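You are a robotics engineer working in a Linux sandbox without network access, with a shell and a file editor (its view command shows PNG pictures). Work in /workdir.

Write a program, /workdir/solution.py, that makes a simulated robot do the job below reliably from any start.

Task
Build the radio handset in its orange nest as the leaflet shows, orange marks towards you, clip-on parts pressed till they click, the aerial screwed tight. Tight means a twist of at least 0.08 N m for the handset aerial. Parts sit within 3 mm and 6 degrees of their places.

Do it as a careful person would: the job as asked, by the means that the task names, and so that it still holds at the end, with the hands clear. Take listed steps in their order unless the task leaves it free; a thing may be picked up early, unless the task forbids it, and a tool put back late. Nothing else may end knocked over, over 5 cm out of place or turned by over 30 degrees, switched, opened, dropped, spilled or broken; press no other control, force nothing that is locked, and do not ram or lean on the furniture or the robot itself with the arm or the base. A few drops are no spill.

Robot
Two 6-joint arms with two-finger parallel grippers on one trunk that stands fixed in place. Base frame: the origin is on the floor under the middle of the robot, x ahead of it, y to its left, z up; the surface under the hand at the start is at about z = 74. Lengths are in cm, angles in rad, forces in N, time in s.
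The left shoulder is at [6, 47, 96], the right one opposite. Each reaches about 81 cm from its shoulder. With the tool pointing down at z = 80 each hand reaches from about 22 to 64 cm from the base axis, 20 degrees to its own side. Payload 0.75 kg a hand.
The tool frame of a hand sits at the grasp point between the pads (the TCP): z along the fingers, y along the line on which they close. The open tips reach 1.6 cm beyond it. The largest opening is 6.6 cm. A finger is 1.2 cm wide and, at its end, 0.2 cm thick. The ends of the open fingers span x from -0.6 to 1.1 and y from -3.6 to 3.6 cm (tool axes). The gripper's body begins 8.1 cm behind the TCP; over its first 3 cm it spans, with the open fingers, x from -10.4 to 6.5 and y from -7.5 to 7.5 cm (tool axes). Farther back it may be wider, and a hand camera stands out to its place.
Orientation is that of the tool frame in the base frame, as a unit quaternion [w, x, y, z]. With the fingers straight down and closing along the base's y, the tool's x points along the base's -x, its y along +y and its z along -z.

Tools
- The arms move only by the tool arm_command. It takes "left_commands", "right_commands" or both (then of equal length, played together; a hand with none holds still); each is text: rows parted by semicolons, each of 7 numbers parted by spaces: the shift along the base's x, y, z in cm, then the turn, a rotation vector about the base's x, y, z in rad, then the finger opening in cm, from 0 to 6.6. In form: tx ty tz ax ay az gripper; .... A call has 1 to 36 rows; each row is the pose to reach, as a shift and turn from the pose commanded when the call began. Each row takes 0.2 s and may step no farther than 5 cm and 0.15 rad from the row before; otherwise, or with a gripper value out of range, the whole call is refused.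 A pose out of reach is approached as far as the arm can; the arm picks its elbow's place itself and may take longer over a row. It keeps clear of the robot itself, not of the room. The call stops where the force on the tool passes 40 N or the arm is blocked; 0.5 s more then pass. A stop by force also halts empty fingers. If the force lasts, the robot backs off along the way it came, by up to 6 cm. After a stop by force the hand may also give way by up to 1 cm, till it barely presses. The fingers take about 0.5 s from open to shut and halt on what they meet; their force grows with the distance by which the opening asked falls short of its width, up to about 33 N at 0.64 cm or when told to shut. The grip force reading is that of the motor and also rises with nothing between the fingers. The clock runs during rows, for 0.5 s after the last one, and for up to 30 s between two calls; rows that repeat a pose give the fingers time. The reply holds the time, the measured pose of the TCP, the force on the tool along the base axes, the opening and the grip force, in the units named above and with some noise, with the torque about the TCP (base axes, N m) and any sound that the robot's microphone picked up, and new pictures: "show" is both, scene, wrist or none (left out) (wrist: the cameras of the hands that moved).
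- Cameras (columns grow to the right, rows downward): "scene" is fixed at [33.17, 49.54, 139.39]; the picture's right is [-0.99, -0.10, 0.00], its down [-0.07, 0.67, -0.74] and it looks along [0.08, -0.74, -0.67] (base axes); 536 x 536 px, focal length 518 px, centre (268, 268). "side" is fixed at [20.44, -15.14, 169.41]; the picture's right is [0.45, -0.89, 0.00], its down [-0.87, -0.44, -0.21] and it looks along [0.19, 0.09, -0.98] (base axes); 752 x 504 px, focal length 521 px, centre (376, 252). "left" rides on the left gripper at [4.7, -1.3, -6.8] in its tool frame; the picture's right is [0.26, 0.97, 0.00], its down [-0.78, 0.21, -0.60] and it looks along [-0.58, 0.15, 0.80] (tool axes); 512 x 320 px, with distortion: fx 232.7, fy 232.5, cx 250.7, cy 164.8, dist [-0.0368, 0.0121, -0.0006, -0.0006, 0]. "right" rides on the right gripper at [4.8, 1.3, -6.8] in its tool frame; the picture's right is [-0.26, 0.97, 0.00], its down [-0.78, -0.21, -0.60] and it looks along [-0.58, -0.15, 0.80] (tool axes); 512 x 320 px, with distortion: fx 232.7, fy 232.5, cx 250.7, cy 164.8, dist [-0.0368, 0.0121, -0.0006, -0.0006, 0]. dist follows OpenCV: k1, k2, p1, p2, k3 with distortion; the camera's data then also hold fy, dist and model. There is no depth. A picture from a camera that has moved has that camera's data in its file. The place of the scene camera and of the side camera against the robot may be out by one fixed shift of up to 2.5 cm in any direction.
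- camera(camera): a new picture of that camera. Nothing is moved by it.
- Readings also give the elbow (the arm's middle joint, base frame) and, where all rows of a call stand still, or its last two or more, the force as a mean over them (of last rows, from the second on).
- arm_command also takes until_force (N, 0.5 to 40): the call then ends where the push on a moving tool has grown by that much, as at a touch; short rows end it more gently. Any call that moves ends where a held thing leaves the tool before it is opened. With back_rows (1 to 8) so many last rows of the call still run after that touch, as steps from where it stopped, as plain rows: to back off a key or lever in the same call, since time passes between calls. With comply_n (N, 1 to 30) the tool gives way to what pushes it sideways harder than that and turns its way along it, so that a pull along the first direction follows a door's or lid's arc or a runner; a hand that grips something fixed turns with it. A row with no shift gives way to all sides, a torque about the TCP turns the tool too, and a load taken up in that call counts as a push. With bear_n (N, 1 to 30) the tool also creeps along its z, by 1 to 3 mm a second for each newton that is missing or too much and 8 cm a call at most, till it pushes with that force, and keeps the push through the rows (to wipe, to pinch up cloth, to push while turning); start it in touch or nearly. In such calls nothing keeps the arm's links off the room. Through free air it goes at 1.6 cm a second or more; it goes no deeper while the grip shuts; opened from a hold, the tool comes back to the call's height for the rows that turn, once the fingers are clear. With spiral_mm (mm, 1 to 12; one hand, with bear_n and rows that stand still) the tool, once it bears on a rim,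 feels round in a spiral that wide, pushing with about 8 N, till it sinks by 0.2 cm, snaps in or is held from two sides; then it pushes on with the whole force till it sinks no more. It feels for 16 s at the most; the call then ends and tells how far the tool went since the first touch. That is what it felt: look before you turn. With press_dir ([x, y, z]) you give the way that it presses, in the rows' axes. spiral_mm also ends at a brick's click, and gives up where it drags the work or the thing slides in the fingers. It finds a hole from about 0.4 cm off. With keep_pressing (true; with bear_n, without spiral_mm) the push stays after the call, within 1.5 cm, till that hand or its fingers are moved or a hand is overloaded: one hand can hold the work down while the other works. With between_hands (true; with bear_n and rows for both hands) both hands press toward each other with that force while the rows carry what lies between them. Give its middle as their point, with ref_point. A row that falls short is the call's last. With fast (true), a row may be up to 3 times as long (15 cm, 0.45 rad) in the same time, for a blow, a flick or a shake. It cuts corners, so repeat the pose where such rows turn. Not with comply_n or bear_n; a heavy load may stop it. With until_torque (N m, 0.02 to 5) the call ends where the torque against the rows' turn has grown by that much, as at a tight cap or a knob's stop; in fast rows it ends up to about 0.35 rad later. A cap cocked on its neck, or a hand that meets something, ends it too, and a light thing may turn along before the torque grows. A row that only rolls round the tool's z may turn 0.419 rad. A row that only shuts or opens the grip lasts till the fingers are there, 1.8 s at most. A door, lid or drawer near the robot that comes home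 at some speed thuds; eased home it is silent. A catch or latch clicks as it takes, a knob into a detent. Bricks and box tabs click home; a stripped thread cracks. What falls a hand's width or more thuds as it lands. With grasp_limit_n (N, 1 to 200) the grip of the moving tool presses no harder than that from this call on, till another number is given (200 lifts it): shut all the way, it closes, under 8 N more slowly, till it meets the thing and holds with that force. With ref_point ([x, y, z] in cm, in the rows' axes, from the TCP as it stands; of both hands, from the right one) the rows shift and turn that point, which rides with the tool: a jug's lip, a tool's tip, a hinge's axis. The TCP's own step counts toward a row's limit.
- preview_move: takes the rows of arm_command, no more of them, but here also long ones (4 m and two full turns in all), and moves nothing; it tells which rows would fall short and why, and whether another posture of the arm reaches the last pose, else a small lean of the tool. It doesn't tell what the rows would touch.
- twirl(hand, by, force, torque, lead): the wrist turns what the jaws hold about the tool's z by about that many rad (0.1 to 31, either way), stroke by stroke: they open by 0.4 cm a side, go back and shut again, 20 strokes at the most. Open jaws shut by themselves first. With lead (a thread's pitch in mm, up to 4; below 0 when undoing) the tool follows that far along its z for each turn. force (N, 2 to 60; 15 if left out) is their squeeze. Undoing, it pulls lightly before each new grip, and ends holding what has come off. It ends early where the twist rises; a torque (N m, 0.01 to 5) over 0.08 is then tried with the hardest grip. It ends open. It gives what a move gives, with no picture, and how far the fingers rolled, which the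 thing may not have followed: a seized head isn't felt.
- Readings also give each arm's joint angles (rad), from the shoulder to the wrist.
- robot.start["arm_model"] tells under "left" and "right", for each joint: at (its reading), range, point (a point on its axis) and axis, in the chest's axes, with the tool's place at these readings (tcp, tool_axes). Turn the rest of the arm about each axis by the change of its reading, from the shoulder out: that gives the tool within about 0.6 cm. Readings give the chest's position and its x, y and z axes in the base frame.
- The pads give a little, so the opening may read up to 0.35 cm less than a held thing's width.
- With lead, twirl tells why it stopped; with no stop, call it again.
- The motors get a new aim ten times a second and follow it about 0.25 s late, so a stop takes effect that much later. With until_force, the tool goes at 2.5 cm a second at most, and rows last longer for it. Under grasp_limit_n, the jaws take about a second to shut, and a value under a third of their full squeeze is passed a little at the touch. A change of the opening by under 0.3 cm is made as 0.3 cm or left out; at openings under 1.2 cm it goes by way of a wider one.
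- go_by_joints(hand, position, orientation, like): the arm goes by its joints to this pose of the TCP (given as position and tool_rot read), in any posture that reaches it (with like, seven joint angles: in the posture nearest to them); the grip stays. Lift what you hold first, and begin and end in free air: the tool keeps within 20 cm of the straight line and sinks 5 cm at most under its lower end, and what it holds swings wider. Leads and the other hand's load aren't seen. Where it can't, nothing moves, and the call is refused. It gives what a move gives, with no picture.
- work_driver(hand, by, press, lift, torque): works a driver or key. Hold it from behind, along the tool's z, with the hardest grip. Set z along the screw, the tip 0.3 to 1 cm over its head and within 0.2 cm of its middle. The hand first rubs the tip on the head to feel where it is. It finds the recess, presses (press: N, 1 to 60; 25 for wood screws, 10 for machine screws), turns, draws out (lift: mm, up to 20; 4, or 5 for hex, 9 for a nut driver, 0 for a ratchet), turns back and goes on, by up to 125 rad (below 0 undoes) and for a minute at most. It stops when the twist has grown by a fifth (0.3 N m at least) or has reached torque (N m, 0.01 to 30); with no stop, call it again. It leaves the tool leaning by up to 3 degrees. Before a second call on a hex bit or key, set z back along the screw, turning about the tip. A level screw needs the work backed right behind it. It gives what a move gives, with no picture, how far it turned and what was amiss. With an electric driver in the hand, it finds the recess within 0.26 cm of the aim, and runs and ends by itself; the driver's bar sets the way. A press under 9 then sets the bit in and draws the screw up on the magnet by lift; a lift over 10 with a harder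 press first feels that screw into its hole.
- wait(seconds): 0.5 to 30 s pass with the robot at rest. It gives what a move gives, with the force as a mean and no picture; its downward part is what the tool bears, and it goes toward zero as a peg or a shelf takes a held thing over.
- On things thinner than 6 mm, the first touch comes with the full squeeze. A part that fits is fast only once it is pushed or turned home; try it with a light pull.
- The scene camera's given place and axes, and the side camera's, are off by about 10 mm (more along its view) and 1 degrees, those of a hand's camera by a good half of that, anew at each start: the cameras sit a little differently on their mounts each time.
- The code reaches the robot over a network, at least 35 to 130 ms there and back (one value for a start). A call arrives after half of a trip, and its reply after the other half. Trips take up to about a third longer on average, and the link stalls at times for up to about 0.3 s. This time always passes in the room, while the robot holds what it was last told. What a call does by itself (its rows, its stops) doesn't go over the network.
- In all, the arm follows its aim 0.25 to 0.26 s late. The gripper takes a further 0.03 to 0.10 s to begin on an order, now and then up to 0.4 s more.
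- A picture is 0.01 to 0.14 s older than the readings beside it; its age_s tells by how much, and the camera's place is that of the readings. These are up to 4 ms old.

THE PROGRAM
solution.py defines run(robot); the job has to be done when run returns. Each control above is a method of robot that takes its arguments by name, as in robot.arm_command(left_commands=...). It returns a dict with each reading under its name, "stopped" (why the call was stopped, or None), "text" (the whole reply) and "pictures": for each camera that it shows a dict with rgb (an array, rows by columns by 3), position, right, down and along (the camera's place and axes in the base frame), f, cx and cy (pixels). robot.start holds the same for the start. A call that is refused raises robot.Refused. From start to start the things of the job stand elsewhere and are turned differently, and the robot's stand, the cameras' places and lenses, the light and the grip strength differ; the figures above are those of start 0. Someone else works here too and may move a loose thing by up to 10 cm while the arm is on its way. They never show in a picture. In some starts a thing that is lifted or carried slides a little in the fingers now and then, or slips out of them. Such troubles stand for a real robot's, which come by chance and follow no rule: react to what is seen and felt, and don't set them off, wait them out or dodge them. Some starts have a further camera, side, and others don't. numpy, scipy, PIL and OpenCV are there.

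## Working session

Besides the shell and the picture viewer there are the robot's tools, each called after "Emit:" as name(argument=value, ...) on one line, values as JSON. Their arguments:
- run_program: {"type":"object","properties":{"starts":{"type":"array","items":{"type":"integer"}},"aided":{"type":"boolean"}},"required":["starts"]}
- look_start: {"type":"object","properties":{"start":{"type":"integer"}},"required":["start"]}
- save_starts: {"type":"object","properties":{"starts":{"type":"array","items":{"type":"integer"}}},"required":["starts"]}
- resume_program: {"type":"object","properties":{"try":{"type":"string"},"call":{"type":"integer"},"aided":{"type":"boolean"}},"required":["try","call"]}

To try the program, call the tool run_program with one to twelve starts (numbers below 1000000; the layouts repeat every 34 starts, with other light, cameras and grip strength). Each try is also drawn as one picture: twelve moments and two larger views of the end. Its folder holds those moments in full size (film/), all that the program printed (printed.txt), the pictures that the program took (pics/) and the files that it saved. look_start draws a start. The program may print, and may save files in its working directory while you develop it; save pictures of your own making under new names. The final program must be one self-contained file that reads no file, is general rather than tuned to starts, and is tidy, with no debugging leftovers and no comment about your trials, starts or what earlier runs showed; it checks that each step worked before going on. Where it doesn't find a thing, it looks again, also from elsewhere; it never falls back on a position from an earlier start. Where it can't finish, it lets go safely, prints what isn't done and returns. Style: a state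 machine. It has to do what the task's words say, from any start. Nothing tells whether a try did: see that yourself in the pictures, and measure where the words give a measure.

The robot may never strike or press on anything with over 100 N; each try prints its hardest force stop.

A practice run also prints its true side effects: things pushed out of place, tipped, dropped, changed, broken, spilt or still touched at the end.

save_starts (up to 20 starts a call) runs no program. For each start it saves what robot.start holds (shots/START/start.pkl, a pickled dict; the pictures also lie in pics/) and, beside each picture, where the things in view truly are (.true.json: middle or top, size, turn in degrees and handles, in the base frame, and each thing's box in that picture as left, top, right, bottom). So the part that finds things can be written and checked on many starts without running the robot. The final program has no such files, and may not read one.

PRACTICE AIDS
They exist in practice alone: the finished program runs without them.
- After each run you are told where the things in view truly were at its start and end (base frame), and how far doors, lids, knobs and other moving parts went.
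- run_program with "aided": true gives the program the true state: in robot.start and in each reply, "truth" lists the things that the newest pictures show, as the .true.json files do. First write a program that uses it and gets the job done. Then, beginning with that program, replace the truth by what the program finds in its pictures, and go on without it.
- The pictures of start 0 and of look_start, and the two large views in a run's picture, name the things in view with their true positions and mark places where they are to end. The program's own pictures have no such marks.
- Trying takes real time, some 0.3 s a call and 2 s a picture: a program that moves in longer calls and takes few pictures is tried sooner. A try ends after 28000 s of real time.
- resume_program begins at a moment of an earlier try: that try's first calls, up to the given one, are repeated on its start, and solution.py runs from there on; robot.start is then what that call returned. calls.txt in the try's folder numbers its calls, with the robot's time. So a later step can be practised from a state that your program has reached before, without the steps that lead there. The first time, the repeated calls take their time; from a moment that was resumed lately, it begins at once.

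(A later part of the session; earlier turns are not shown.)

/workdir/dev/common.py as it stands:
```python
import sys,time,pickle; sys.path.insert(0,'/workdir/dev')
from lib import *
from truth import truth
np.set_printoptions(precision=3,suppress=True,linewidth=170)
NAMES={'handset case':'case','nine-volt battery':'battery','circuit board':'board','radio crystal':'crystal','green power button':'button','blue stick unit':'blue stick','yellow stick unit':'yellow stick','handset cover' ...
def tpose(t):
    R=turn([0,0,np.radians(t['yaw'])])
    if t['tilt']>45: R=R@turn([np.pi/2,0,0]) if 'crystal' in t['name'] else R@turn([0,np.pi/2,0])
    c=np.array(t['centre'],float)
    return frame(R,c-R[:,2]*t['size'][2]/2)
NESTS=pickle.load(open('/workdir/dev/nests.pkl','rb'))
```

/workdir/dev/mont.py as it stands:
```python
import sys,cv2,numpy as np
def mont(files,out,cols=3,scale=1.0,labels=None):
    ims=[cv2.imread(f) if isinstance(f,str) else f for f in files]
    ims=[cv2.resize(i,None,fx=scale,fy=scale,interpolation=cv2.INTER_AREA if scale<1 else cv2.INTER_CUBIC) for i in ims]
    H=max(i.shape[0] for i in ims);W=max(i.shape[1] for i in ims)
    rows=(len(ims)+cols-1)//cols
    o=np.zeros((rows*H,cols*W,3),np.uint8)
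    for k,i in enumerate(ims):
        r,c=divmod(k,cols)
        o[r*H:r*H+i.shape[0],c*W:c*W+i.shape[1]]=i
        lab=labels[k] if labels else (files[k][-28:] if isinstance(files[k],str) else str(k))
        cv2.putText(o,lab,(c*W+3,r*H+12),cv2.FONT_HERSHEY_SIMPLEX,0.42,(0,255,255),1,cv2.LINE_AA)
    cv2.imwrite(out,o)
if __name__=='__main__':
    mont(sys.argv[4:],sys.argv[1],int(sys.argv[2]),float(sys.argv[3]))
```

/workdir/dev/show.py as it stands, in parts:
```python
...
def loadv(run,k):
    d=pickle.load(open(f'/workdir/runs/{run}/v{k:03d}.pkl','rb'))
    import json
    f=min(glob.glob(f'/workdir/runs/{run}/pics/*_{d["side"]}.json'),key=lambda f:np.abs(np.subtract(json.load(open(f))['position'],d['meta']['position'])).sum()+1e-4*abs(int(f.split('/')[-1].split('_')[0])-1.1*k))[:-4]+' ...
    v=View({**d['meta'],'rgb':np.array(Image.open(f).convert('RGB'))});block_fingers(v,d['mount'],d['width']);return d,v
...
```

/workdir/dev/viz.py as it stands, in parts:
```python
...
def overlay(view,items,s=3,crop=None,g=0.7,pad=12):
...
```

Emit:
run_program(starts=[117,119,120,123,126,132], aided=true)

```text
start 117: the program ran to its end; ended at 1201 s after 407 calls; force stops 0; side effects: none; picture: runs/058_start117/film.png
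truly, at the start (base frame, cm): handset case middle [34.0, -25.8, 74.8], turned 122.0 degrees; nine-volt battery middle [49.7, -30.7, 74.8], turned -46.0 degrees; circuit board middle [48.5, 12.7, 74.8], turned 26.0 degrees; radio crystal middle [38.1, -10.2, 74.4], turned 147.0 degrees; green power button middle [41.1, 5.2, 74.6], turned 17.0 degrees; blue stick unit middle [32.7, -10.9, 75.3], turned -120.0 degrees; yellow stick unit middle [34.4, -0.2, 75.3], turned -157.0 degrees; handset cover middle [57.8, -6.7, 76.0], turned -100.0 degrees; handset aerial middle [58.0, -19.7, 78.5], turned -111.0 degrees; red lamp lens middle [59.1, 6.8, 74.7], turned -139.0 degrees; blue thumb cap middle [55.3, -33.2, 74.7], turned -42.0 degrees; yellow thumb cap middle [49.2, -20.3, 74.7], turned -81.0 degrees; new white gear middle [40.2, 30.5, 75.1], turned -90.0 degrees
truly, at the end (base frame, cm): handset case middle [46.7, -8.1, 75.4], turned -90.0 degrees; nine-volt battery middle [46.6, -8.1, 75.8], turned -90.0 degrees; circuit board middle [46.7, -8.1, 76.6], turned -90.0 degrees; radio crystal middle [47.8, -8.1, 77.7], turned 89.0 degrees; green power button middle [45.4, -9.2, 78.3], turned 46.0 degrees; blue stick unit middle [46.7, -3.9, 78.6], turned -180.0 degrees; yellow stick unit middle [46.7, -12.3, 78.6], turned -90.0 degrees; handset cover middle [46.7, -8.1, 77.8], turned -90.0 degrees; handset aerial middle [48.2, -8.1, 83.5], turned -101.0 degrees; red lamp lens middle [45.3, -6.8, 79.7], turned -154.0 degrees; blue thumb cap middle [46.7, -3.9, 80.3], turned -57.0 degrees; yellow thumb cap middle [46.7, -12.3, 80.3], turned -64.0 degrees; red thumb nut middle [47.2, 47.0, 80.3], turned -90.0 degrees; clear bridge middle [47.2, 47.0, 79.1],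 turned -90.0 degrees; blue gear middle [47.2, 47.0, 76.8], turned -90.0 degrees; green gear middle [47.2, 40.9, 76.2], turned -90.0 degrees
The handset is built.

start 119: the program ran to its end; ended at 971 s after 320 calls; force stops 0; side effects: none; picture: runs/058_start119/film.png
truly, at the start (base frame, cm): handset case middle [29.5, -14.7, 74.8], turned 10.0 degrees; nine-volt battery middle [37.8, -22.8, 74.8], turned -174.0 degrees; circuit board middle [47.8, 7.6, 74.8], turned -11.0 degrees; radio crystal middle [26.9, 5.8, 74.4], turned 77.0 degrees; green power button middle [30.9, 19.7, 74.6], turned -132.0 degrees; blue stick unit middle [36.7, -30.0, 75.3], turned 63.0 degrees; yellow stick unit middle [46.9, -25.6, 75.3], turned -157.0 degrees; handset cover middle [52.8, -6.1, 76.0], turned -98.0 degrees; handset aerial middle [54.0, -19.8, 78.5], turned -68.0 degrees; red lamp lens middle [36.3, 11.2, 74.7], turned 121.0 degrees; blue thumb cap middle [30.2, -30.7, 74.7], turned -118.0 degrees; yellow thumb cap middle [26.6, -22.9, 74.7], turned -150.0 degrees; new white gear middle [35.2, 30.5, 75.1], turned -90.0 degrees; handset leaflet middle [70.6, -0.1, 87.3], turned -91.0 degrees; green gear middle [42.2, 40.9, 76.2], turned -90.0 degrees
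truly, at the end (base frame, cm): handset case middle [41.8, -8.0, 75.4], turned -90.0 degrees; nine-volt battery middle [41.8, -8.0, 75.8], turned -90.0 degrees; circuit board middle [41.8, -8.0, 76.6], turned -90.0 degrees; radio crystal middle [42.9, -8.0, 77.7], turned 92.0 degrees; green power button middle [40.5, -9.1, 78.3], turned 87.0 degrees; blue stick unit middle [41.8, -3.8, 78.6], turned 180.0 degrees; yellow stick unit middle [41.8, -12.2, 78.6], turned -90.0 degrees; handset cover middle [41.8, -8.0, 77.8], turned -90.0 degrees; handset aerial middle [43.3, -8.0, 83.5], turned 8.0 degrees; red lamp lens middle [40.4, -6.7, 79.7], turned -103.0 degrees; blue thumb cap middle [41.8, -3.8, 80.3], turned 63.0 degrees; yellow thumb cap middle [41.8, -12.2, 80.3], turned 76.0 degrees; red thumb nut middle [42.2, 47.0, 80.3], turned -90.0 degrees; clear bridge middle [42.2, 47.0, 79.1], turned -90.0 degrees; blue gear middle [42.2, 47.0, 76.8], turned -90.0 degrees; green gear middle [42.2, 40.9, 76.2], turned -90.0 degrees
Setback in PICK: the crystal is not where it was
The crystal is not where it was thought to be.
Setback in PICK: the left arm was stopped: out of reach
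Setback in PICK: the left arm was stopped: out of reach
Setback in PICK: the left arm was stopped: out of reach
Setback in PICK: the left arm was stopped: out of reach
Setback in PICK: there is no room to take the button so
Setback in RECOVER: the left arm was stopped: out of reach
Setback in PICK: the left arm was stopped: out of reach
The handset is built.

start 120: the program ran to its end; ended at 2020 s after 703 calls; force stops 0; side effects: none; picture: runs/058_start120/film.png
truly, at the start (base frame, cm): handset case middle [29.6, 1.4, 74.8], turned -91.0 degrees; nine-volt battery middle [43.1, -16.9, 74.8], turned -136.0 degrees; circuit board middle [42.2, 17.6, 74.8], turned -3.0 degrees; radio crystal middle [31.0, -24.0, 74.4], turned 177.0 degrees; green power button middle [32.3, 12.8, 74.6], turned 139.0 degrees; blue stick unit middle [47.4, 7.5, 75.3], turned -106.0 degrees; yellow stick unit middle [42.9, -23.9, 75.3], turned -4.0 degrees; handset cover middle [57.6, -2.8, 76.0], turned -106.0 degrees; handset aerial middle [47.7, -22.9, 78.5], turned -56.0 degrees; red lamp lens middle [36.3, 26.7, 74.7], turned 126.0 degrees; blue thumb cap middle [33.1, -16.8, 74.7], turned -126.0 degrees; yellow thumb cap middle [53.9, -14.3, 74.7], turned -57.0 degrees; new white gear middle [40.2, 35.5, 75.1], turned -90.0 degrees
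truly, at the end (base frame, cm): handset case middle [27.3, -8.3, 76.0], turned -142.0 degrees; nine-volt battery middle [27.3, -8.3, 75.4], turned -142.0 degrees; circuit board middle [27.3, -8.3, 74.8], turned -142.0 degrees; radio crystal middle [33.7, -0.4, 74.7], turned 0.0 degrees; green power button middle [32.3, 12.8, 74.6], turned 139.0 degrees; blue stick unit middle [47.4, 7.5, 75.3], turned -106.0 degrees; yellow stick unit middle [37.8, -15.0, 75.3], turned 105.0 degrees; handset cover middle [57.6, -2.8, 76.0], turned -106.0 degrees; handset aerial middle [47.7, -22.9, 78.5], turned -56.0 degrees; red lamp lens middle [36.3, 26.7, 74.7], turned 126.0 degrees; blue thumb cap middle [33.1, -16.8, 74.7], turned -126.0 degrees; yellow thumb cap middle [53.9, -14.3, 74.7], turned -57.0 degrees; red thumb nut middle [47.2, 52.0, 80.3], turned -90.0 degrees; clear bridge middle [47.2, 52.0, 79.1], turned -90.0 degrees; new white gear middle [40.2, 35.5, 75.1], turned -90.0 degrees; green gear middle [47.2, 45.9, 76.2], turned -90.0 degrees
Setback in INSERT: the crystal does not go in
Setback in INSERT: the crystal does not go in
Setback in INSERT: the crystal does not go in
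Setback in INSERT: the crystal does not go in
Setback in INSERT: the crystal does not go in
Setback in INSERT: the crystal does not go in
Setback in INSERT: the crystal does not go in
The crystal is not where it was thought to be.
The crystal is not where it was thought to be.
The crystal is not where it was thought to be.
The crystal is not where it was thought to be.
The crystal is not where it was thought to be.
Setback in PICK: the fingers did not close on the crystal
Setback in PICK: the crystal is not where it was
Setback in INSERT: the crystal does not go in
Not fitted: crystal, button, blue stick, yellow stick, cover, aerial, lens, blue cap, yellow cap.

start 123: the program ran to its end; ended at 964 s after 325 calls; force stops 0; side effects: none; picture: runs/058_start123/film.png
truly, at the start (base frame, cm): handset case middle [28.1, -2.7, 74.8], turned 28.0 degrees; nine-volt battery middle [47.3, -23.2, 74.8], turned 122.0 degrees; circuit board middle [46.3, 24.1, 74.8], turned 34.0 degrees; radio crystal middle [48.6, 0.2, 74.4], turned 150.0 degrees; green power button middle [36.4, 18.4, 74.6], turned -3.0 degrees; blue stick unit middle [50.3, -14.1, 75.3], turned -8.0 degrees; yellow stick unit middle [37.5, -31.6, 75.3], turned -149.0 degrees; handset cover middle [48.2, 11.7, 76.0], turned -177.0 degrees; handset aerial middle [54.0, -22.7, 78.5], turned -89.0 degrees; red lamp lens middle [36.1, -20.0, 74.7], turned 121.0 degrees; blue thumb cap middle [62.5, -24.5, 74.7], turned 137.0 degrees; yellow thumb cap middle [29.6, -20.1, 74.7], turned 112.0 degrees
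truly, at the end (base frame, cm): handset case middle [41.8, -3.1, 75.4], turned -90.0 degrees; nine-volt battery middle [41.8, -3.1, 75.8], turned -90.0 degrees; circuit board middle [41.8, -3.1, 76.6], turned -90.0 degrees; radio crystal middle [42.9, -3.1, 77.7], turned 89.0 degrees; green power button middle [40.5, -4.2, 78.3], turned -178.0 degrees; blue stick unit middle [41.8, 1.1, 78.6], turned 180.0 degrees; yellow stick unit middle [41.8, -7.3, 78.6], turned -90.0 degrees; handset cover middle [41.8, -3.1, 77.8], turned -90.0 degrees; handset aerial middle [43.3, -3.1, 83.5], turned -103.0 degrees; red lamp lens middle [40.4, -1.8, 79.7], turned -118.0 degrees; blue thumb cap middle [41.8, 1.1, 80.3], turned 167.0 degrees; yellow thumb cap middle [41.8, -7.3, 80.3], turned -112.0 degrees; red thumb nut middle [42.2, 52.0, 80.3], turned -90.0 degrees; clear bridge middle [42.2, 52.0, 79.1], turned -90.0 degrees; new white gear middle [35.2, 35.5, 75.1], turned -90.0 degrees; green gear middle [42.2, 45.9, 76.2], turned -90.0 degrees
Setback in PICK: the case is not where it was
The handset is built.

start 126: the program ran to its end; ended at 902 s after 311 calls; force stops 0; side effects: none; picture: runs/058_start126/film.png
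truly, at the start (base frame, cm): handset case middle [30.9, 17.7, 74.8], turned 73.0 degrees; nine-volt battery middle [30.1, -30.4, 74.8], turned 45.0 degrees; circuit board middle [33.8, -8.8, 74.8], turned 61.0 degrees; radio crystal middle [45.8, -22.1, 74.4], turned 112.0 degrees; green power button middle [33.6, -18.6, 74.6], turned 109.0 degrees; blue stick unit middle [40.6, -30.1, 75.3], turned 22.0 degrees; yellow stick unit middle [33.7, -38.7, 75.3], turned 96.0 degrees; handset cover middle [57.0, -10.2, 76.0], turned -93.0 degrees; handset aerial middle [63.1, -25.3, 78.5], turned -105.0 degrees; red lamp lens middle [40.9, -21.1, 74.7], turned -111.0 degrees; blue thumb cap middle [42.1, -25.5, 74.7], turned -62.0 degrees; yellow thumb cap middle [41.6, -35.1, 74.7], turned 121.0 degrees; new white gear middle [40.2, 30.5, 75.1], turned -90.0 degrees; handset leaflet middle [75.7, -0.4, 87.3], turned -91.0 degrees
truly, at the end (base frame, cm): handset case middle [46.6, -8.0, 75.4], turned -90.0 degrees; nine-volt battery middle [46.6, -8.1, 75.8], turned -90.0 degrees; circuit board middle [46.6, -8.0, 76.6], turned -90.0 degrees; radio crystal middle [47.7, -8.0, 77.7], turned 90.0 degrees; green power button middle [45.3, -9.1, 78.3], turned -58.0 degrees; blue stick unit middle [46.6, -3.8, 78.6], turned 180.0 degrees; yellow stick unit middle [46.6, -12.2, 78.6], turned -89.0 degrees; handset cover middle [46.6, -8.0, 77.8], turned -90.0 degrees; handset aerial middle [48.1, -8.0, 83.5], turned -43.0 degrees; red lamp lens middle [45.2, -6.7, 79.7], turned 69.0 degrees; blue thumb cap middle [46.6, -3.8, 80.3], turned 121.0 degrees; yellow thumb cap middle [46.6, -12.2, 80.3], turned 2.0 degrees; red thumb nut middle [47.2, 47.0, 80.3], turned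 -90.0 degrees; clear bridge middle [47.2, 47.0, 79.1], turned -90.0 degrees; blue gear middle [47.2, 47.0, 76.8], turned -90.0 degrees; orange gear middle [47.2, 44.2, 75.9], turned -90.0 degrees
The handset is built.

start 132: the program ran to its end; ended at 1201 s after 394 calls; force stops 0; side effects: none; picture: runs/058_start132/film.png
truly, at the start (base frame, cm): handset case middle [33.2, 10.2, 74.8], turned -13.0 degrees; nine-volt battery middle [40.9, -11.3, 74.8], turned 175.0 degrees; circuit board middle [41.0, 23.1, 74.8], turned -24.0 degrees; radio crystal middle [50.4, -11.9, 74.4], turned 18.0 degrees; green power button middle [39.9, 34.3, 74.6], turned -97.0 degrees; blue stick unit middle [31.3, -1.1, 75.3], turned -159.0 degrees; yellow stick unit middle [56.5, -15.2, 75.3], turned -37.0 degrees; handset cover middle [57.1, 4.2, 76.0], turned 95.0 degrees; handset aerial middle [49.2, -5.2, 78.5], turned -87.0 degrees; red lamp lens middle [59.3, 19.7, 74.7], turned 131.0 degrees; blue thumb cap middle [50.8, -16.5, 74.7], turned 88.0 degrees; yellow thumb cap middle [46.1, -15.7, 74.7], turned 23.0 degrees; new white gear middle [40.2, 45.5, 75.1], turned -90.0 degrees
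truly, at the end (base frame, cm): handset case middle [46.8, 7.0, 75.4], turned -90.0 degrees; nine-volt battery middle [46.8, 6.9, 75.8], turned -90.0 degrees; circuit board middle [46.8, 7.0, 76.6], turned -90.0 degrees; radio crystal middle [47.9, 7.0, 77.7], turned 90.0 degrees; green power button middle [45.5, 5.9, 78.3], turned 177.0 degrees; blue stick unit middle [46.8, 11.2, 78.6], turned 90.0 degrees; yellow stick unit middle [46.8, 2.8, 78.6], turned -180.0 degrees; handset cover middle [46.8, 7.0, 77.8], turned -90.0 degrees; handset aerial middle [48.3, 7.0, 83.5], turned -43.0 degrees; red lamp lens middle [45.3, 8.3, 79.7], turned 86.0 degrees; blue thumb cap middle [46.8, 11.2, 80.3], turned 148.0 degrees; yellow thumb cap middle [46.8, 2.8, 80.3], turned 156.0 degrees; new white gear middle [40.2, 45.5, 75.1], turned -90.0 degrees; green cell middle [43.5, -56.2, 76.1], turned -50.0 degrees; red thumb nut middle [47.2, 62.0, 80.3], turned -90.0 degrees; green gear middle [47.2, 55.9, 76.2], turned -90.0 degrees
Setback in PICK: the left arm was stopped: out of reach
Setback in PICK: the fingers did not close on the crystal
The handset is built.
```

```bash
cd /workdir; python3 dev/sm.py 058
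```

```text
058_start117 t 1193 cpu 342 ca:1/1 ba:1/1 bo:1/1 cr:7/6TTT bu:2/2 blst:1/2 yest:1/1 co:1/1 ae:2/2@19.8 le:1/2 blca:1/1 yeca:1/1
     c406 The handset is built.
058_start119 t 963 cpu 257 ca:1/1 ba:1/1 bo:1/1 cr:2/1S bu:8/1 blst:1/1 yest:2/1 co:1/1 ae:2/1@20.3 le:1/1 blca:1/4 yeca:1/1
     c66 PICK: the crystal is not where it was
     c68 The crystal is not where it was thought to be.
     c87 PICK: the left arm was stopped: out of reach
     c89 PICK: the left arm was stopped: out of reach
     c91 PICK: the left arm was stopped: out of reach
     c93 PICK: the left arm was stopped: out of reach
     c95 PICK: there is no room to take the button so
     c96 RECOVER: the left arm was stopped: out of reach
     c99 PICK: the left arm was stopped: out of reach
     c318 The handset is built.
058_start120 t 2014 cpu 514 ca:1/3 ba:1/1 bo:1/1 cr:16/171TTSSSSSST yest:1/0
     c105 INSERT: the crystal does not go in
     c163 INSERT: the crystal does not go in
     c240 INSERT: the crystal does not go in
     c298 INSERT: the crystal does not go in
     c367 INSERT: the crystal does not go in
     c425 INSERT: the crystal does not go in
     c485 INSERT: the crystal does not go in
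     c535 The crystal is not where it was thought to be.
     c550 The crystal is not where it was thought to be.
     c571 The crystal is not where it was thought to be.
     c591 The crystal is not where it was thought to be.
     c606 The crystal is not where it was thought to be.
058_start123 t 955 cpu 245 ca:2/1 blst:2/1 ba:1/1 bo:1/1 co:1/1 cr:3/1 bu:1/1 yest:2/1 ae:2/1@19.8 le:1/2 blca:1/1 yeca:1/1
     c21 PICK: the case is not where it was
     c323 The handset is built.
058_start126 t 895 cpu 224 ca:1/1 ba:1/1 bo:1/5 cr:3/3T bu:1/1 blst:1/1 yest:1/1 co:1/1 ae:2/1@20.1 le:1/1 blca:1/1 yeca:1/1
     c309 The handset is built.
058_start132 t 1192 cpu 301 ca:1/1 ba:1/1 co:2/1 bo:1/1 cr:6/6TT bu:1/1 blst:2/1 yest:2/1 ae:2/1@20.1 le:1/1 blca:1/1 yeca:1/1
     c130 PICK: the left arm was stopped: out of reach
     c134 PICK: the fingers did not close on the crystal
     c392 The handset is built.
```

```bash
cd /workdir; grep -n "" runs/058_start120/notes.txt | cut -c1-200 | sed -n 45,215p
```

```text
45:   see nest:0.72 case:0.80 board:0.79 blue stick:0.65 button:0.71 | [ 0.   -0.    0.01 -0.01 -0.16 -0.02]
46:   inspect case 0.8 0.66 0.22 [ 0.01  0.    0.01 -0.03 -0.2  -0.1 ]
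47:== PLAN case call 23 t 127 cpu 55
48:   plan case [('right', 1.1, 15)]
49:== PICK case call 23 t 127 cpu 65
50:   [v025]
51:   see case:0.79 | [-0.    0.    0.    0.    0.02 -0.01]
52:   miss [ 0.1  -0.07 -0.03]
53:   width 5.71 of 5.8 miss [0.1  0.13 0.04] 33.3
54:   [v029]
55:   see case:0.74 | [-0.    0.01  0.   -0.1  -0.01  0.07]
56:== INSERT case call 29 t 160 cpu 67
57:   vantage [ 4.  -0.   2.6]
58:   [v030]
59:   see nest:0.79 case:0.76 cover:0.79 battery:0.92 yellow cap:0.98 | [-0.    0.   -0.    0.02 -0.   -0.02]
60:   [v031]
61:   see case:0.74 cover:0.98 nest:0.62 battery:0.92 | [-0.  0. -0.  0. -0. -0.]
62:   peck [0. 0.] [-0.07  0.07  0.26] [-0.07  0.07  0.26] [-0.4  0.7  8.7] False 5.71
63:   peck [0.02 0.  ] [0.35 0.12 0.62] [0.35 0.11 0.61] [1.6 3.4 9.4] False 5.71
64:   peck [0.02 0.  ] [-0.13  0.08  0.29] [-0.12  0.08  0.28] [2.4 2.5 8. ] False 5.71
65:== RELEASE case call 37 t 179 cpu 71
66:   [v040]
67:   see nest:0.86 case:0.77 cover:0.90 battery:0.91 | [-0.01 -0.   -0.    0.05 -0.06  0.06]
68:   seated off [-0.01 -0.   -0.    0.05 -0.06  0.06]
69:== VERIFY case call 40 t 183 cpu 73
70:   sits 0.62 0.32 True
71:>> The case is fitted.
72:   truth [46.7, -3.0, 75.4] -90.0 0
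73:== LOCATE battery call 40 t 183 cpu 74
74:   [v041]
75:   see nest:0.92 aerial:0.82 battery:0.85 yellow stick:0.66 blue cap:0.89 yellow cap:0.96 | [ 0.    0.   -0.   -0.1  -0.03  0.06]
76:   inspect battery 0.85 0.86 0.45 [-0.    0.02 -0.   -0.13 -0.04  0.09]
77:== PLAN battery call 41 t 188 cpu 76
78:   plan battery [('right', 2.1, -15)]
79:== PICK battery call 41 t 188 cpu 76
80:   [v042]
81:   see nest:0.86 cover:0.80 case:0.76 battery:0.85 yellow stick:0.74 yellow cap:0.89 aerial:0.74 | [-0.   -0.   -0.    0.05 -0.02 -0.02]
82:   miss [-0.03 -0.07 -0.06]
83:   width 2.48 of 2.6 miss [-0.03  0.03 -0.07] 33.0
84:   [v046]
85:   see nest:0.86 cover:0.78 battery:0.73 yellow stick:0.76 aerial:0.67 yellow cap:0.98 | [ 0.01 -0.01  0.   -0.03 -0.   -0.  ]
86:== INSERT battery call 46 t 201 cpu 78
87:   vantage [0.  0.  0.1]
88:   [v047]
89:   see case:0.69 nest:0.98 cover:0.90 blue stick:0.76 board:0.86 battery:0.76 | [-0.   -0.   -0.01  0.05 -0.    0.05]
90:   peck [0. 0.] [-0.09 -0.2   0.01] [-0.08 -0.18 -0.02] [-0.9 -1.9  8.6] False 2.48
91:   slid [-0.09  0.25 -0.02] [ -7.8 -15.2   7.1]
92:== RELEASE battery call 50 t 212 cpu 81
93:   [v053]
94:   see case:0.75 nest:0.98 cover:0.87 board:0.76 blue stick:0.72 battery:0.84 | [-0.01 -0.01 -0.   -0.01 -0.07  0.01]
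95:   seated off [-0.01 -0.01 -0.   -0.   -0.07  0.01]
96:== VERIFY battery call 53 t 216 cpu 83
97:   sits 0.83 0.45 True
98:>> The battery is fitted.
99:   truth [46.6, -2.9, 75.8] -90.0 0
100:== LOCATE board call 53 t 216 cpu 83
101:   [v054]
102:   see board:0.80 nest:0.88 button:0.89 cover:0.82 | [-0.    0.    0.    0.    0.02 -0.  ]
103:   inspect board 0.8 0.74 0.55 [-0.02  0.    0.    0.    0.01  0.03]
104:== PLAN board call 54 t 223 cpu 85
105:   plan board [('left', 2.2, 22)]
106:== PICK board call 54 t 223 cpu 87
107:   [v056]
108:   see board:0.77 nest:0.75 blue stick:0.80 button:0.94 | [ 0.   -0.   -0.   -0.02  0.04 -0.01]
109:   miss [-0.05  0.01 -0.07]
110:   width 4.49 of 4.6 miss [ 0.1   0.   -0.03] 33.0
111:   [v060]
112:   see nest:0.80 board:0.69 blue stick:0.78 button:0.87 | [ 0.   -0.01  0.    0.15  0.    0.12]
113:== INSERT board call 60 t 247 cpu 89
114:   vantage [-6.   0.1  0. ]
115:   [v062]
116:   see case:0.73 board:0.73 nest:0.97 battery:0.76 | [ 0.    0.   -0.   -0.01  0.    0.01]
117:   [v063]
118:   see nest:0.92 board:0.71 cover:0.85 blue stick:0.69 | [ 0.   -0.    0.    0.    0.    0.01]
119:   peck [0. 0.] [0.04 0.07 0.22] [0.04 0.13 0.18] [ 1.4 -1.9  9.2] False 4.49
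120:   press 16 [0.06 0.1  0.16] [-6.4  3.9 15.6] False
121:   HEARD snap
122:   press 22 [0.05 0.09 0.08] [ 1.6 -2.6 21.6] True
123:== RELEASE board call 67 t 269 cpu 93
124:   [v070]
125:   see nest:0.84 case:0.84 board:0.77 cover:0.91 blue stick:0.72 | [-0.    0.   -0.   -0.05  0.02  0.06]
126:   seated off [-0.    0.   -0.   -0.05  0.01  0.06]
127:== VERIFY board call 70 t 273 cpu 95
128:>> The board is fitted.
129:   truth [46.7, -2.9, 76.6] -90.0 0
130:== LOCATE crystal call 70 t 273 cpu 95
131:   [v072]
132:   see nest:0.88 blue cap:0.98 yellow stick:0.92 crystal:0.89 | [-0.   -0.   -0.   -0.06 -0.    0.23]
133:   inspect crystal 0.89 0.74 0.74 [-0.01  1.56  0.02 -0.75 -0.04  0.94]
134:   [v073]
135:   see blue cap:0.97 yellow stick:0.90 crystal:0.81 | [ 0.   -0.01  0.   -0.01 -0.    0.03]
136:   inspect crystal 0.81 0.68 0.68 [ 0.02 -1.58  0.    0.62 -0.07  0.85]
137:== PLAN crystal call 73 t 288 cpu 99
138:   plan crystal [('right', 9.5, 53)]
139:== PICK crystal call 73 t 288 cpu 100
140:   [v074]
141:   see blue cap:0.98 crystal:0.36 | [ 0.  0.  0.  0. -0. -0.]
142:   miss [ 0.    0.03 -0.03]
143:   width 1.29 of 1.3 miss [-0.01  0.03 -0.05] 33.6
144:   [v079]
145:   see blue cap:0.97 crystal:0.72 | [ 0.    0.    0.06  0.01 -0.04 -0.07]
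146:== PLAN crystal call 79 t 303 cpu 101
147:   plan crystal [('right', 9.7, 53)]
148:== PICK crystal call 79 t 303 cpu 101
149:   [v080]
150:   see nest:0.85 yellow stick:0.87 board:0.50 blue cap:0.94 case:0.71 aerial:0.74 crystal:0.77 | [-0.   -0.   -0.   -0.02 -0.   -0.  ]
151:   miss [-0.05 -0.03 -0.06]
152:   width 1.19 of 1.3 miss [-0.05 -0.04 -0.07] 33.0
153:   [v084]
154:   see yellow stick:0.92 nest:0.77 cover:0.76 crystal:0.58 | [-0.   -0.    0.    0.   -0.    0.01]
155:== INSERT crystal call 84 t 313 cpu 103
156:   vantage [0.  0.  0.2]
157:   [v085]
158:   see nest:0.94 board:0.83 cover:0.86 blue stick:0.78 yellow cap:0.95 crystal:0.58 | [-0.01 -0.    0.    0.    0.01 -0.01]
159:   peck [0. 0.] [-0.02 -0.03  0.25] [ 0.03 -0.05  0.18] [1.2 2.  8.5] False 1.19
160:   press 16 [ 0.05 -0.05  0.14] [ 0.4  0.  15.5] False
161:   press 22 [ 0.06 -0.06 -0.03] [ 3.3  4.1 19.4] False
162:   press 28 [ 0.07 -0.08 -0.07] [-1.  -3.6 28.7] False
163:   press 33 [ 0.07 -0.11 -0.2 ] [ 1.2  0.3 32.3] False
164:== TURN_OVER crystal call 91 t 330 cpu 105
165:   [v092]
166:   see cover:0.85 yellow cap:0.93 blue stick:0.88 board:0.18 crystal:0.71 nest:0.16 | [-0.08 -0.   -0.   -0.01  0.03  0.01]
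167:   [v093]
168:   see nest:0.74 blue cap:0.89 board:0.07 crystal:0.55 case:0.01 | [-0.    0.   -0.    0.   -0.02 -0.03]
169:   miss [0.55 0.43 1.22]
170:   [v097]
171:   see nest:0.60 blue cap:0.98 button:0.66 crystal:0.57 board:0.05 case:0.00 | [-0.   -0.02  0.    0.24  0.01  0.02]
172:== LOCATE crystal call 97 t 346 cpu 112
173:   [v098]
174:   see blue cap:0.98 crystal:0.66 | [ 0.    0.11 -0.   -0.03  0.01 -0.08]
175:   inspect crystal 0.66 0.59 0.59 [ 0.   -2.95 -0.    0.09  0.22  1.24]
176:   [v099]
177:   see nest:0.87 blue cap:0.99 aerial:0.86 crystal:0.77 | [-0.    0.05  0.    0.02 -0.    0.1 ]
178:   inspect crystal 0.77 0.61 0.61 [-0.01 -2.94 -0.01  0.17 -0.2   1.34]
179:== PLAN crystal call 99 t 356 cpu 115
180:   plan crystal [('right', 7.1, 45)]
181:== PICK crystal call 99 t 356 cpu 115
182:   [v101]
183:   see nest:0.84 yellow stick:0.81 blue cap:0.97 yellow cap:0.92 case:0.07 board:0.07 crystal:0.60 cover:0.60 | [-0.   -0.01  0.   -0.06 -0.   -0.03]
184:   miss [-0.12 -0.05 -0.11]
185:   width 1.19 of 1.3 miss [-0.12 -0.19 -0.12] 32.9
186:   [v105]
187:   see nest:0.74 blue cap:0.95 yellow cap:0.94 yellow stick:0.96 crystal:0.89 case:0.35 board:0.23 | [-0.   -0.    0.    0.   -0.11  0.02]
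188:== INSERT crystal call 105 t 375 cpu 120
189:   vantage [0.  0.  0.2]
190:   [v106]
191:   see nest:0.95 cover:0.86 blue stick:0.77 case:0.06 yellow cap:0.97 crystal:0.94 board:0.13 | [ 0.01  0.   -0.   -0.    0.02  0.  ]
192:   peck [0. 0.] [0.03 0.01 0.22] [-0.42 -0.45 -0.93] [1.2 2.5 2.4] False 1.19
193:   peck [0. 0.] [ 0.08 -0.02  0.32] [-0.36 -0.49 -0.8 ] [2.2 0.9 3.3] False 1.19
194:   peck [0. 0.] [-0.01 -0.16  0.25] [-0.58 -0.46 -0.85] [0.4 1.2 2.5] False 1.19
195:   peck [0. 0.] [ 0.01 -0.06  0.25] [-0.48 -0.49 -0.9 ] [1.1 1.4 1.1] False 1.19
196:   peck [0. 0.] [0.09 0.16 0.39] [-0.4  -0.24 -0.74] [0.9 1.8 3.7] False 1.19
197:   peck [0. 0.] [-0.15 -0.06  0.14] [-0.52 -0.48 -1.03] [1.2 0.6 1.7] False 1.19
198:   peck [0. 0.] [-0.08  0.04  0.28] [-0.58 -0.46 -0.97] [2.3 3.5 3. ] False 1.19
199:   vantage [0.  0.  0.2]
200:   [v121]
201:   see nest:0.80 cover:0.80 blue stick:0.77 yellow cap:0.99 crystal:0.84 board:0.13 case:0.05 | [ 0.  0. -0. -0.  0.  0.]
202:   peck [0. 0.] [-0.02 -0.11  0.16] [-0.49 -0.61 -1.06] [0.9 2.8 2.3] False 1.19
203:   peck [0. 0.] [ 0.02 -0.09  0.15] [-0.52 -0.54 -1.13] [0.2 0.6 2.3] False 1.19
204:   peck [0. 0.] [ 0.03 -0.06  0.3 ] [-0.52 -0.45 -0.89] [0.6 2.9 1.5] False 1.19
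205:   peck [0. 0.] [-0.05 -0.07  0.16] [-0.51 -0.62 -1.08] [1.  1.6 2.1] False 1.19
206:   peck [0. 0.] [0.03 0.07 0.21] [-0.51 -0.37 -1.15] [-0.5 -1.4  2.5] False 1.19
207:   peck [0. 0.] [-0.03 -0.05  0.13] [-0.59 -0.57 -1.21] [1.5 2.4 1. ] False 1.19
208:   peck [0. 0.] [0.02 0.07 0.27] [-0.57 -0.39 -1.08] [1.2 2.6 1.8] False 1.19
209:   peck [0. 0.] [-0.06  0.11  0.19] [-0.46 -0.33 -1.03] [1.2 2.5 3.1] False 1.19
210:   peck [0. 0.] [ 0.01 -0.05  0.18] [-0.42 -0.57 -1.03] [1.6 2.3 2.4] False 1.19
211:   peck [0. 0.] [ 0.03 -0.    0.27] [-0.36 -0.44 -0.98] [1.8 2.  3. ] False 1.19
212:   peck [0. 0.] [0.04 0.13 0.31] [-0.46 -0.28 -0.87] [1.1 2.5 3.3] False 1.19
213:   peck [0. 0.] [-0.04 -0.1   0.22] [-0.59 -0.52 -0.92] [0.8 2.2 2.5] False 1.19
214:   peck [0. 0.] [0.04 0.13 0.27] [-0.45 -0.31 -0.94] [1.8 1.4 2.1] False 1.19
215:   peck [0. 0.] [-0.1  -0.12  0.18] [-0.64 -0.58 -0.99] [0.4 2.9 1.8] False 1.19
```

```bash
cd /workdir; awk '{k=$4$5$6$7$8; if(k!=p) print; p=k}' runs/058_start120/bat.txt | head -60
```

```text
1 2.0 go_b (29.6, 1.4, 74.8, -91.0, 0) (43.1, -16.9, 74.8, -136.0, 0)
28 158.5 arm_ (29.7, 1.5, 74.8, -91.0, 0) (43.1, -16.9, 74.8, -136.0, 0)
29 159.7 arm_ (29.7, 1.5, 76.3, -90.0, 1) (43.1, -16.9, 74.8, -136.0, 0)
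30 163.8 arm_ (50.6, -3.2, 78.7, -90.0, 0) (43.1, -16.9, 74.8, -136.0, 0)
31 168.2 arm_ (46.5, -3.0, 76.6, -90.0, 1) (43.1, -16.9, 74.8, -136.0, 0)
32 171.2 arm_ (46.7, -3.1, 75.4, -90.0, 0) (43.1, -16.9, 74.8, -136.0, 0)
34 174.6 arm_ (47.1, -3.0, 75.8, -90.0, 1) (43.1, -16.9, 74.8, -136.0, 0)
35 175.8 arm_ (47.1, -3.0, 75.7, -90.0, 1) (43.1, -16.9, 74.8, -136.0, 0)
36 178.1 arm_ (46.6, -3.1, 75.4, -90.0, 1) (43.1, -16.9, 74.8, -136.0, 0)
38 180.5 arm_ (46.6, -3.0, 75.4, -90.0, 1) (43.1, -16.9, 74.8, -136.0, 0)
39 181.8 arm_ (46.7, -3.0, 75.4, -90.0, 0) (43.1, -16.9, 74.8, -136.0, 0)
48 209.4 arm_ (46.6, -3.0, 75.4, -90.0, 0) (46.6, -3.3, 75.8, -90.0, 0)
50 211.8 arm_ (46.6, -2.9, 75.4, -90.0, 0) (46.6, -2.9, 75.9, -90.0, 1)
69 271.5 arm_ (46.7, -2.9, 75.4, -90.0, 0) (46.6, -2.9, 75.8, -90.0, 0)
88 326.0 arm_ (46.6, -3.0, 75.4, -90.0, 0) (46.6, -2.9, 75.8, -90.0, 0)
92 331.3 arm_ (46.7, -3.2, 77.5, -90.0, 1) (46.6, -3.1, 77.9, -90.0, 1)
93 339.7 arm_ (34.5, -11.1, 77.0, -149.0, 82) (34.8, -11.5, 77.0, -149.0, 84)
94 342.4 arm_ (35.2, -10.8, 76.9, -149.0, 94) (35.5, -11.2, 76.8, -149.0, 96)
95 343.6 arm_ (35.3, -10.8, 76.9, -149.0, 95) (35.6, -11.2, 76.8, -149.0, 98)
96 344.6 arm_ (35.4, -10.7, 76.9, -150.0, 102) (35.6, -11.1, 76.7, -150.0, 104)
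98 351.4 arm_ (33.7, -8.6, 76.9, -137.0, 90) (34.0, -9.0, 76.8, -137.0, 92)
99 355.7 arm_ (27.2, -8.6, 76.0, -137.0, 180) (27.2, -8.6, 75.4, -137.0, 180)
104 373.9 arm_ (27.2, -8.6, 76.0, -137.0, 179) (27.2, -8.6, 75.5, -137.0, 179)
105 375.1 arm_ (27.2, -8.6, 76.0, -137.0, 180) (27.2, -8.6, 75.4, -137.0, 180)
210 596.3 arm_ (27.5, -8.3, 76.5, -137.0, 174) (27.5, -8.3, 75.9, -137.0, 174)
211 597.5 arm_ (27.6, -8.2, 76.0, -137.0, 179) (27.5, -8.2, 75.5, -137.0, 179)
213 599.9 arm_ (27.5, -8.3, 76.0, -137.0, 180) (27.5, -8.3, 75.4, -137.0, 180)
224 641.8 arm_ (27.5, -8.3, 76.0, -137.0, 179) (27.5, -8.2, 75.5, -137.0, 179)
225 643.0 arm_ (27.5, -8.2, 76.0, -137.0, 179) (27.4, -8.2, 75.5, -138.0, 179)
226 644.4 arm_ (27.3, -8.4, 76.0, -138.0, 180) (27.3, -8.4, 75.4, -138.0, 180)
345 909.6 arm_ (27.6, -8.1, 76.6, -138.0, 172) (27.5, -8.1, 76.1, -138.0, 172)
346 910.8 arm_ (27.6, -8.1, 76.5, -137.0, 173) (27.5, -8.1, 76.0, -137.0, 173)
347 911.9 arm_ (27.6, -8.1, 76.4, -137.0, 175) (27.5, -8.1, 75.8, -137.0, 175)
348 913.5 arm_ (27.5, -8.1, 76.0, -138.0, 180) (27.5, -8.1, 75.4, -138.0, 180)
472 1214.5 arm_ (27.8, -7.7, 76.6, -138.0, 172) (27.7, -7.8, 76.1, -138.0, 172)
473 1215.8 arm_ (27.8, -7.7, 76.5, -138.0, 174) (27.7, -7.7, 75.9, -138.0, 174)
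474 1216.8 arm_ (27.8, -7.7, 76.0, -138.0, 179) (27.8, -7.6, 75.5, -138.0, 179)
475 1218.4 arm_ (27.8, -7.7, 76.0, -138.0, 180) (27.8, -7.7, 75.4, -138.0, 180)
608 1742.3 arm_ (27.9, -7.8, 76.1, -138.0, 175) (27.8, -7.8, 75.6, -138.0, 175)
609 1754.5 arm_ (27.8, -7.9, 76.0, -139.0, 180) (27.8, -7.8, 75.4, -139.0, 180)
688 1980.8 arm_ (28.1, -8.4, 76.4, -139.0, 159) (27.9, -8.3, 75.9, -139.0, 159)
689 1982.0 arm_ (28.1, -9.0, 76.4, -140.0, 155) (28.0, -8.9, 75.9, -140.0, 155)
690 1982.8 arm_ (28.0, -9.1, 76.4, -140.0, 155) (27.9, -8.9, 75.9, -140.0, 155)
692 1984.6 arm_ (28.0, -9.1, 76.4, -140.0, 156) (27.9, -9.0, 75.9, -140.0, 156)
693 1985.8 arm_ (27.3, -8.3, 76.0, -143.0, 180) (27.3, -8.3, 75.4, -143.0, 180)
696 1997.7 arm_ (27.3, -8.3, 76.0, -143.0, 179) (27.3, -8.3, 75.5, -143.0, 179)
697 1999.1 arm_ (27.3, -8.3, 76.0, -142.0, 180) (27.3, -8.3, 75.4, -142.0, 180)
```

View /workdir/runs/058_start120/film.png

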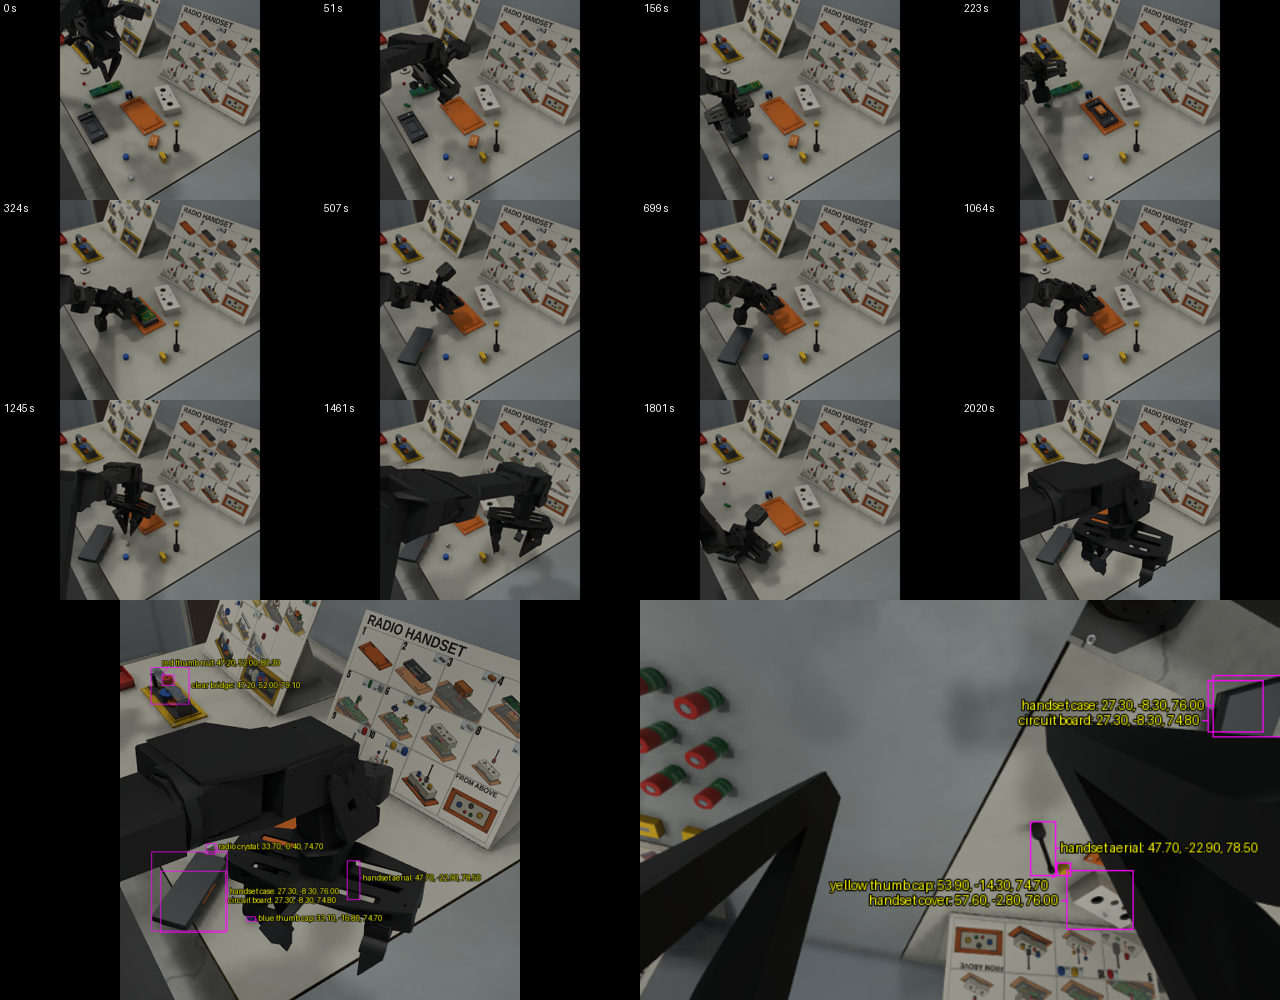

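```bash
cd /workdir; awk '/^# 86 /,/^# 98 /' runs/058_start120/replies.txt | grep "^#\|right_position\|right_wrist_force\|heard\|right_width\|right_ft\|right_grip" | paste -sd' ' | sed 's/# /\n# /g; s/right_//g' | cut -c1-230; cd dev; cat show.py | head -30; OPENBLAS_NUM_THREADS=1 python3 - <<'P'
from show import *
ims=[];lab=[]
for k in (85,92,93,97):
    d,v=loadv('058_start120',k)
    ims.append(viz.overlay(v,[],1.6,(0,0,512,320)));lab.append(str(k))
mont(ims,'/workdir/tmp/a.png',2,labels=lab)
P
```

```text
# 86 arm_command {}  position: [46.13, -2.67, 78.89] wrist_force: [-4.7, -8.8, 4.6] ft_torque: [-0.06, 0.09, -0.03] width: 1.19 gripper_force: 33.1 
# 87 arm_command {}  position: [46.18, -2.68, 78.82] wrist_force: [1.2, 2.0, 8.5] ft_torque: [-0.02, -0.16, 0.16] width: 1.19 gripper_force: 33.3 
# 88 arm_command {}  position: [46.2, -2.69, 78.78] wrist_force: [0.4, 0.0, 15.5] ft_torque: [-0.16, -0.41, -0.05] width: 1.19 gripper_force: 33.1 
# 89 arm_command {}  position: [46.21, -2.7, 78.62] wrist_force: [3.3, 4.1, 19.4] ft_torque: [-0.21, -0.44, 0.13] width: 1.19 gripper_force: 32.9 
# 90 arm_command {}  position: [46.22, -2.72, 78.58] wrist_force: [-1.0, -3.6, 28.7] ft_torque: [-0.11, -0.59, 0.22] width: 1.19 gripper_force: 32.8 
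# 91 arm_command {}  position: [46.22, -2.75, 78.46] wrist_force: [1.2, 0.3, 32.3] ft_torque: [-0.19, -0.6, 0.02] width: 1.25 gripper_force: 33.5 
# 92 arm_command {'show': 'wrist'}  position: [46.24, -2.87, 80.57] wrist_force: [6.7, 10.6, -8.3] ft_torque: [0.1, -0.02, 0.09] width: 1.29 gripper_force: 33.4 
# 93 arm_command {'show': 'wrist'}  position: [35.89, -13.65, 77.57] wrist_force: [-4.8, -3.5, 7.1] ft_torque: [0.13, 0.13, 0.06] width: 1.29 gripper_force: 32.8 
# 94 arm_command {}  position: [36.51, -13.3, 77.04] wrist_force: [-6.8, -8.7, 20.0] ft_torque: [0.2, 0.56, 0.25] width: 1.29 gripper_force: 32.7 
# 95 arm_command {}  position: [36.53, -13.32, 77.03] wrist_force: [-3.9, -2.0, 0.3] ft_torque: [0.2, -0.19, 0.03] width: 1.29 gripper_force: 33.1 
# 96 arm_command {'grasp_limit_n': 200.0}  position: [36.56, -13.31, 77.03] wrist_force: [1.6, 1.0, -1.5] ft_torque: [-0.06, 0.1, 0.01] width: 2.48 gripper_force: 0.0 
# 97 arm_command {'show': 'wrist'}  position: [37.49, -15.12, 80.08] wrist_force: [5.6, 4.3, -5.3] ft_torque: [0.07, -0.1, -0.01] width: 2.48 gripper_force: 0.2 
# 98 arm_command {'show': 'wrist'} 
from common import *
import viz,glob
from PIL import Image
from mont import mont
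def loadv(run,k):
    d=pickle.load(open(f'/workdir/runs/{run}/v{k:03d}.pkl','rb'))
    import json
    f=min(glob.glob(f'/workdir/runs/{run}/pics/*_{d["side"]}.json'),key=lambda f:np.abs(np.subtract(json.load(open(f))['position'],d['meta']['position'])).sum()+1e-4*abs(int(f.split('/')[-1].split('_')[0])-1.1*k))[:-4]+'png'
    v=View({**d['meta'],'rgb':np.array(Image.open(f).convert('RGB'))});block_fingers(v,d['mount'],d['width']);return d,v
SH={'nest':nest_shape(),**{p.name:p.shape for p in kit()}}
def draw(d,v,s=2,key='post',crop=None):
    it=[(SH[n],P,[(SH[m],Q) for m,Q in d[key].items() if m!=n and apply(Q,SH[m].hull)[:,2].min()>.5]) for n,P in d[key].items() if d['merits'].get(n) is not None]
    return viz.overlay(v,it,s,crop)
if __name__=='__main__':
    a=sys.argv[1:];raw='raw' in a;zoom='zoom' in a;ks=[int(x) for x in a[1:] if x.isdigit()];ims=[]
    for k in ks:
        d,v=loadv(a[0],k);s=3 if zoom else 1.5 if len(ks)<=4 else 1
        crop=(150,50,360,230) if zoom else None
        im=viz.overlay(v,[],s,crop) if raw else draw(d,v,s,'prior' if 'prior' in a else 'post',crop=crop);ims.append(im)
    mont(ims,'/workdir/tmp/a.png',2 if len(ks)<=4 else 3,labels=[str(k) for k in ks])
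```

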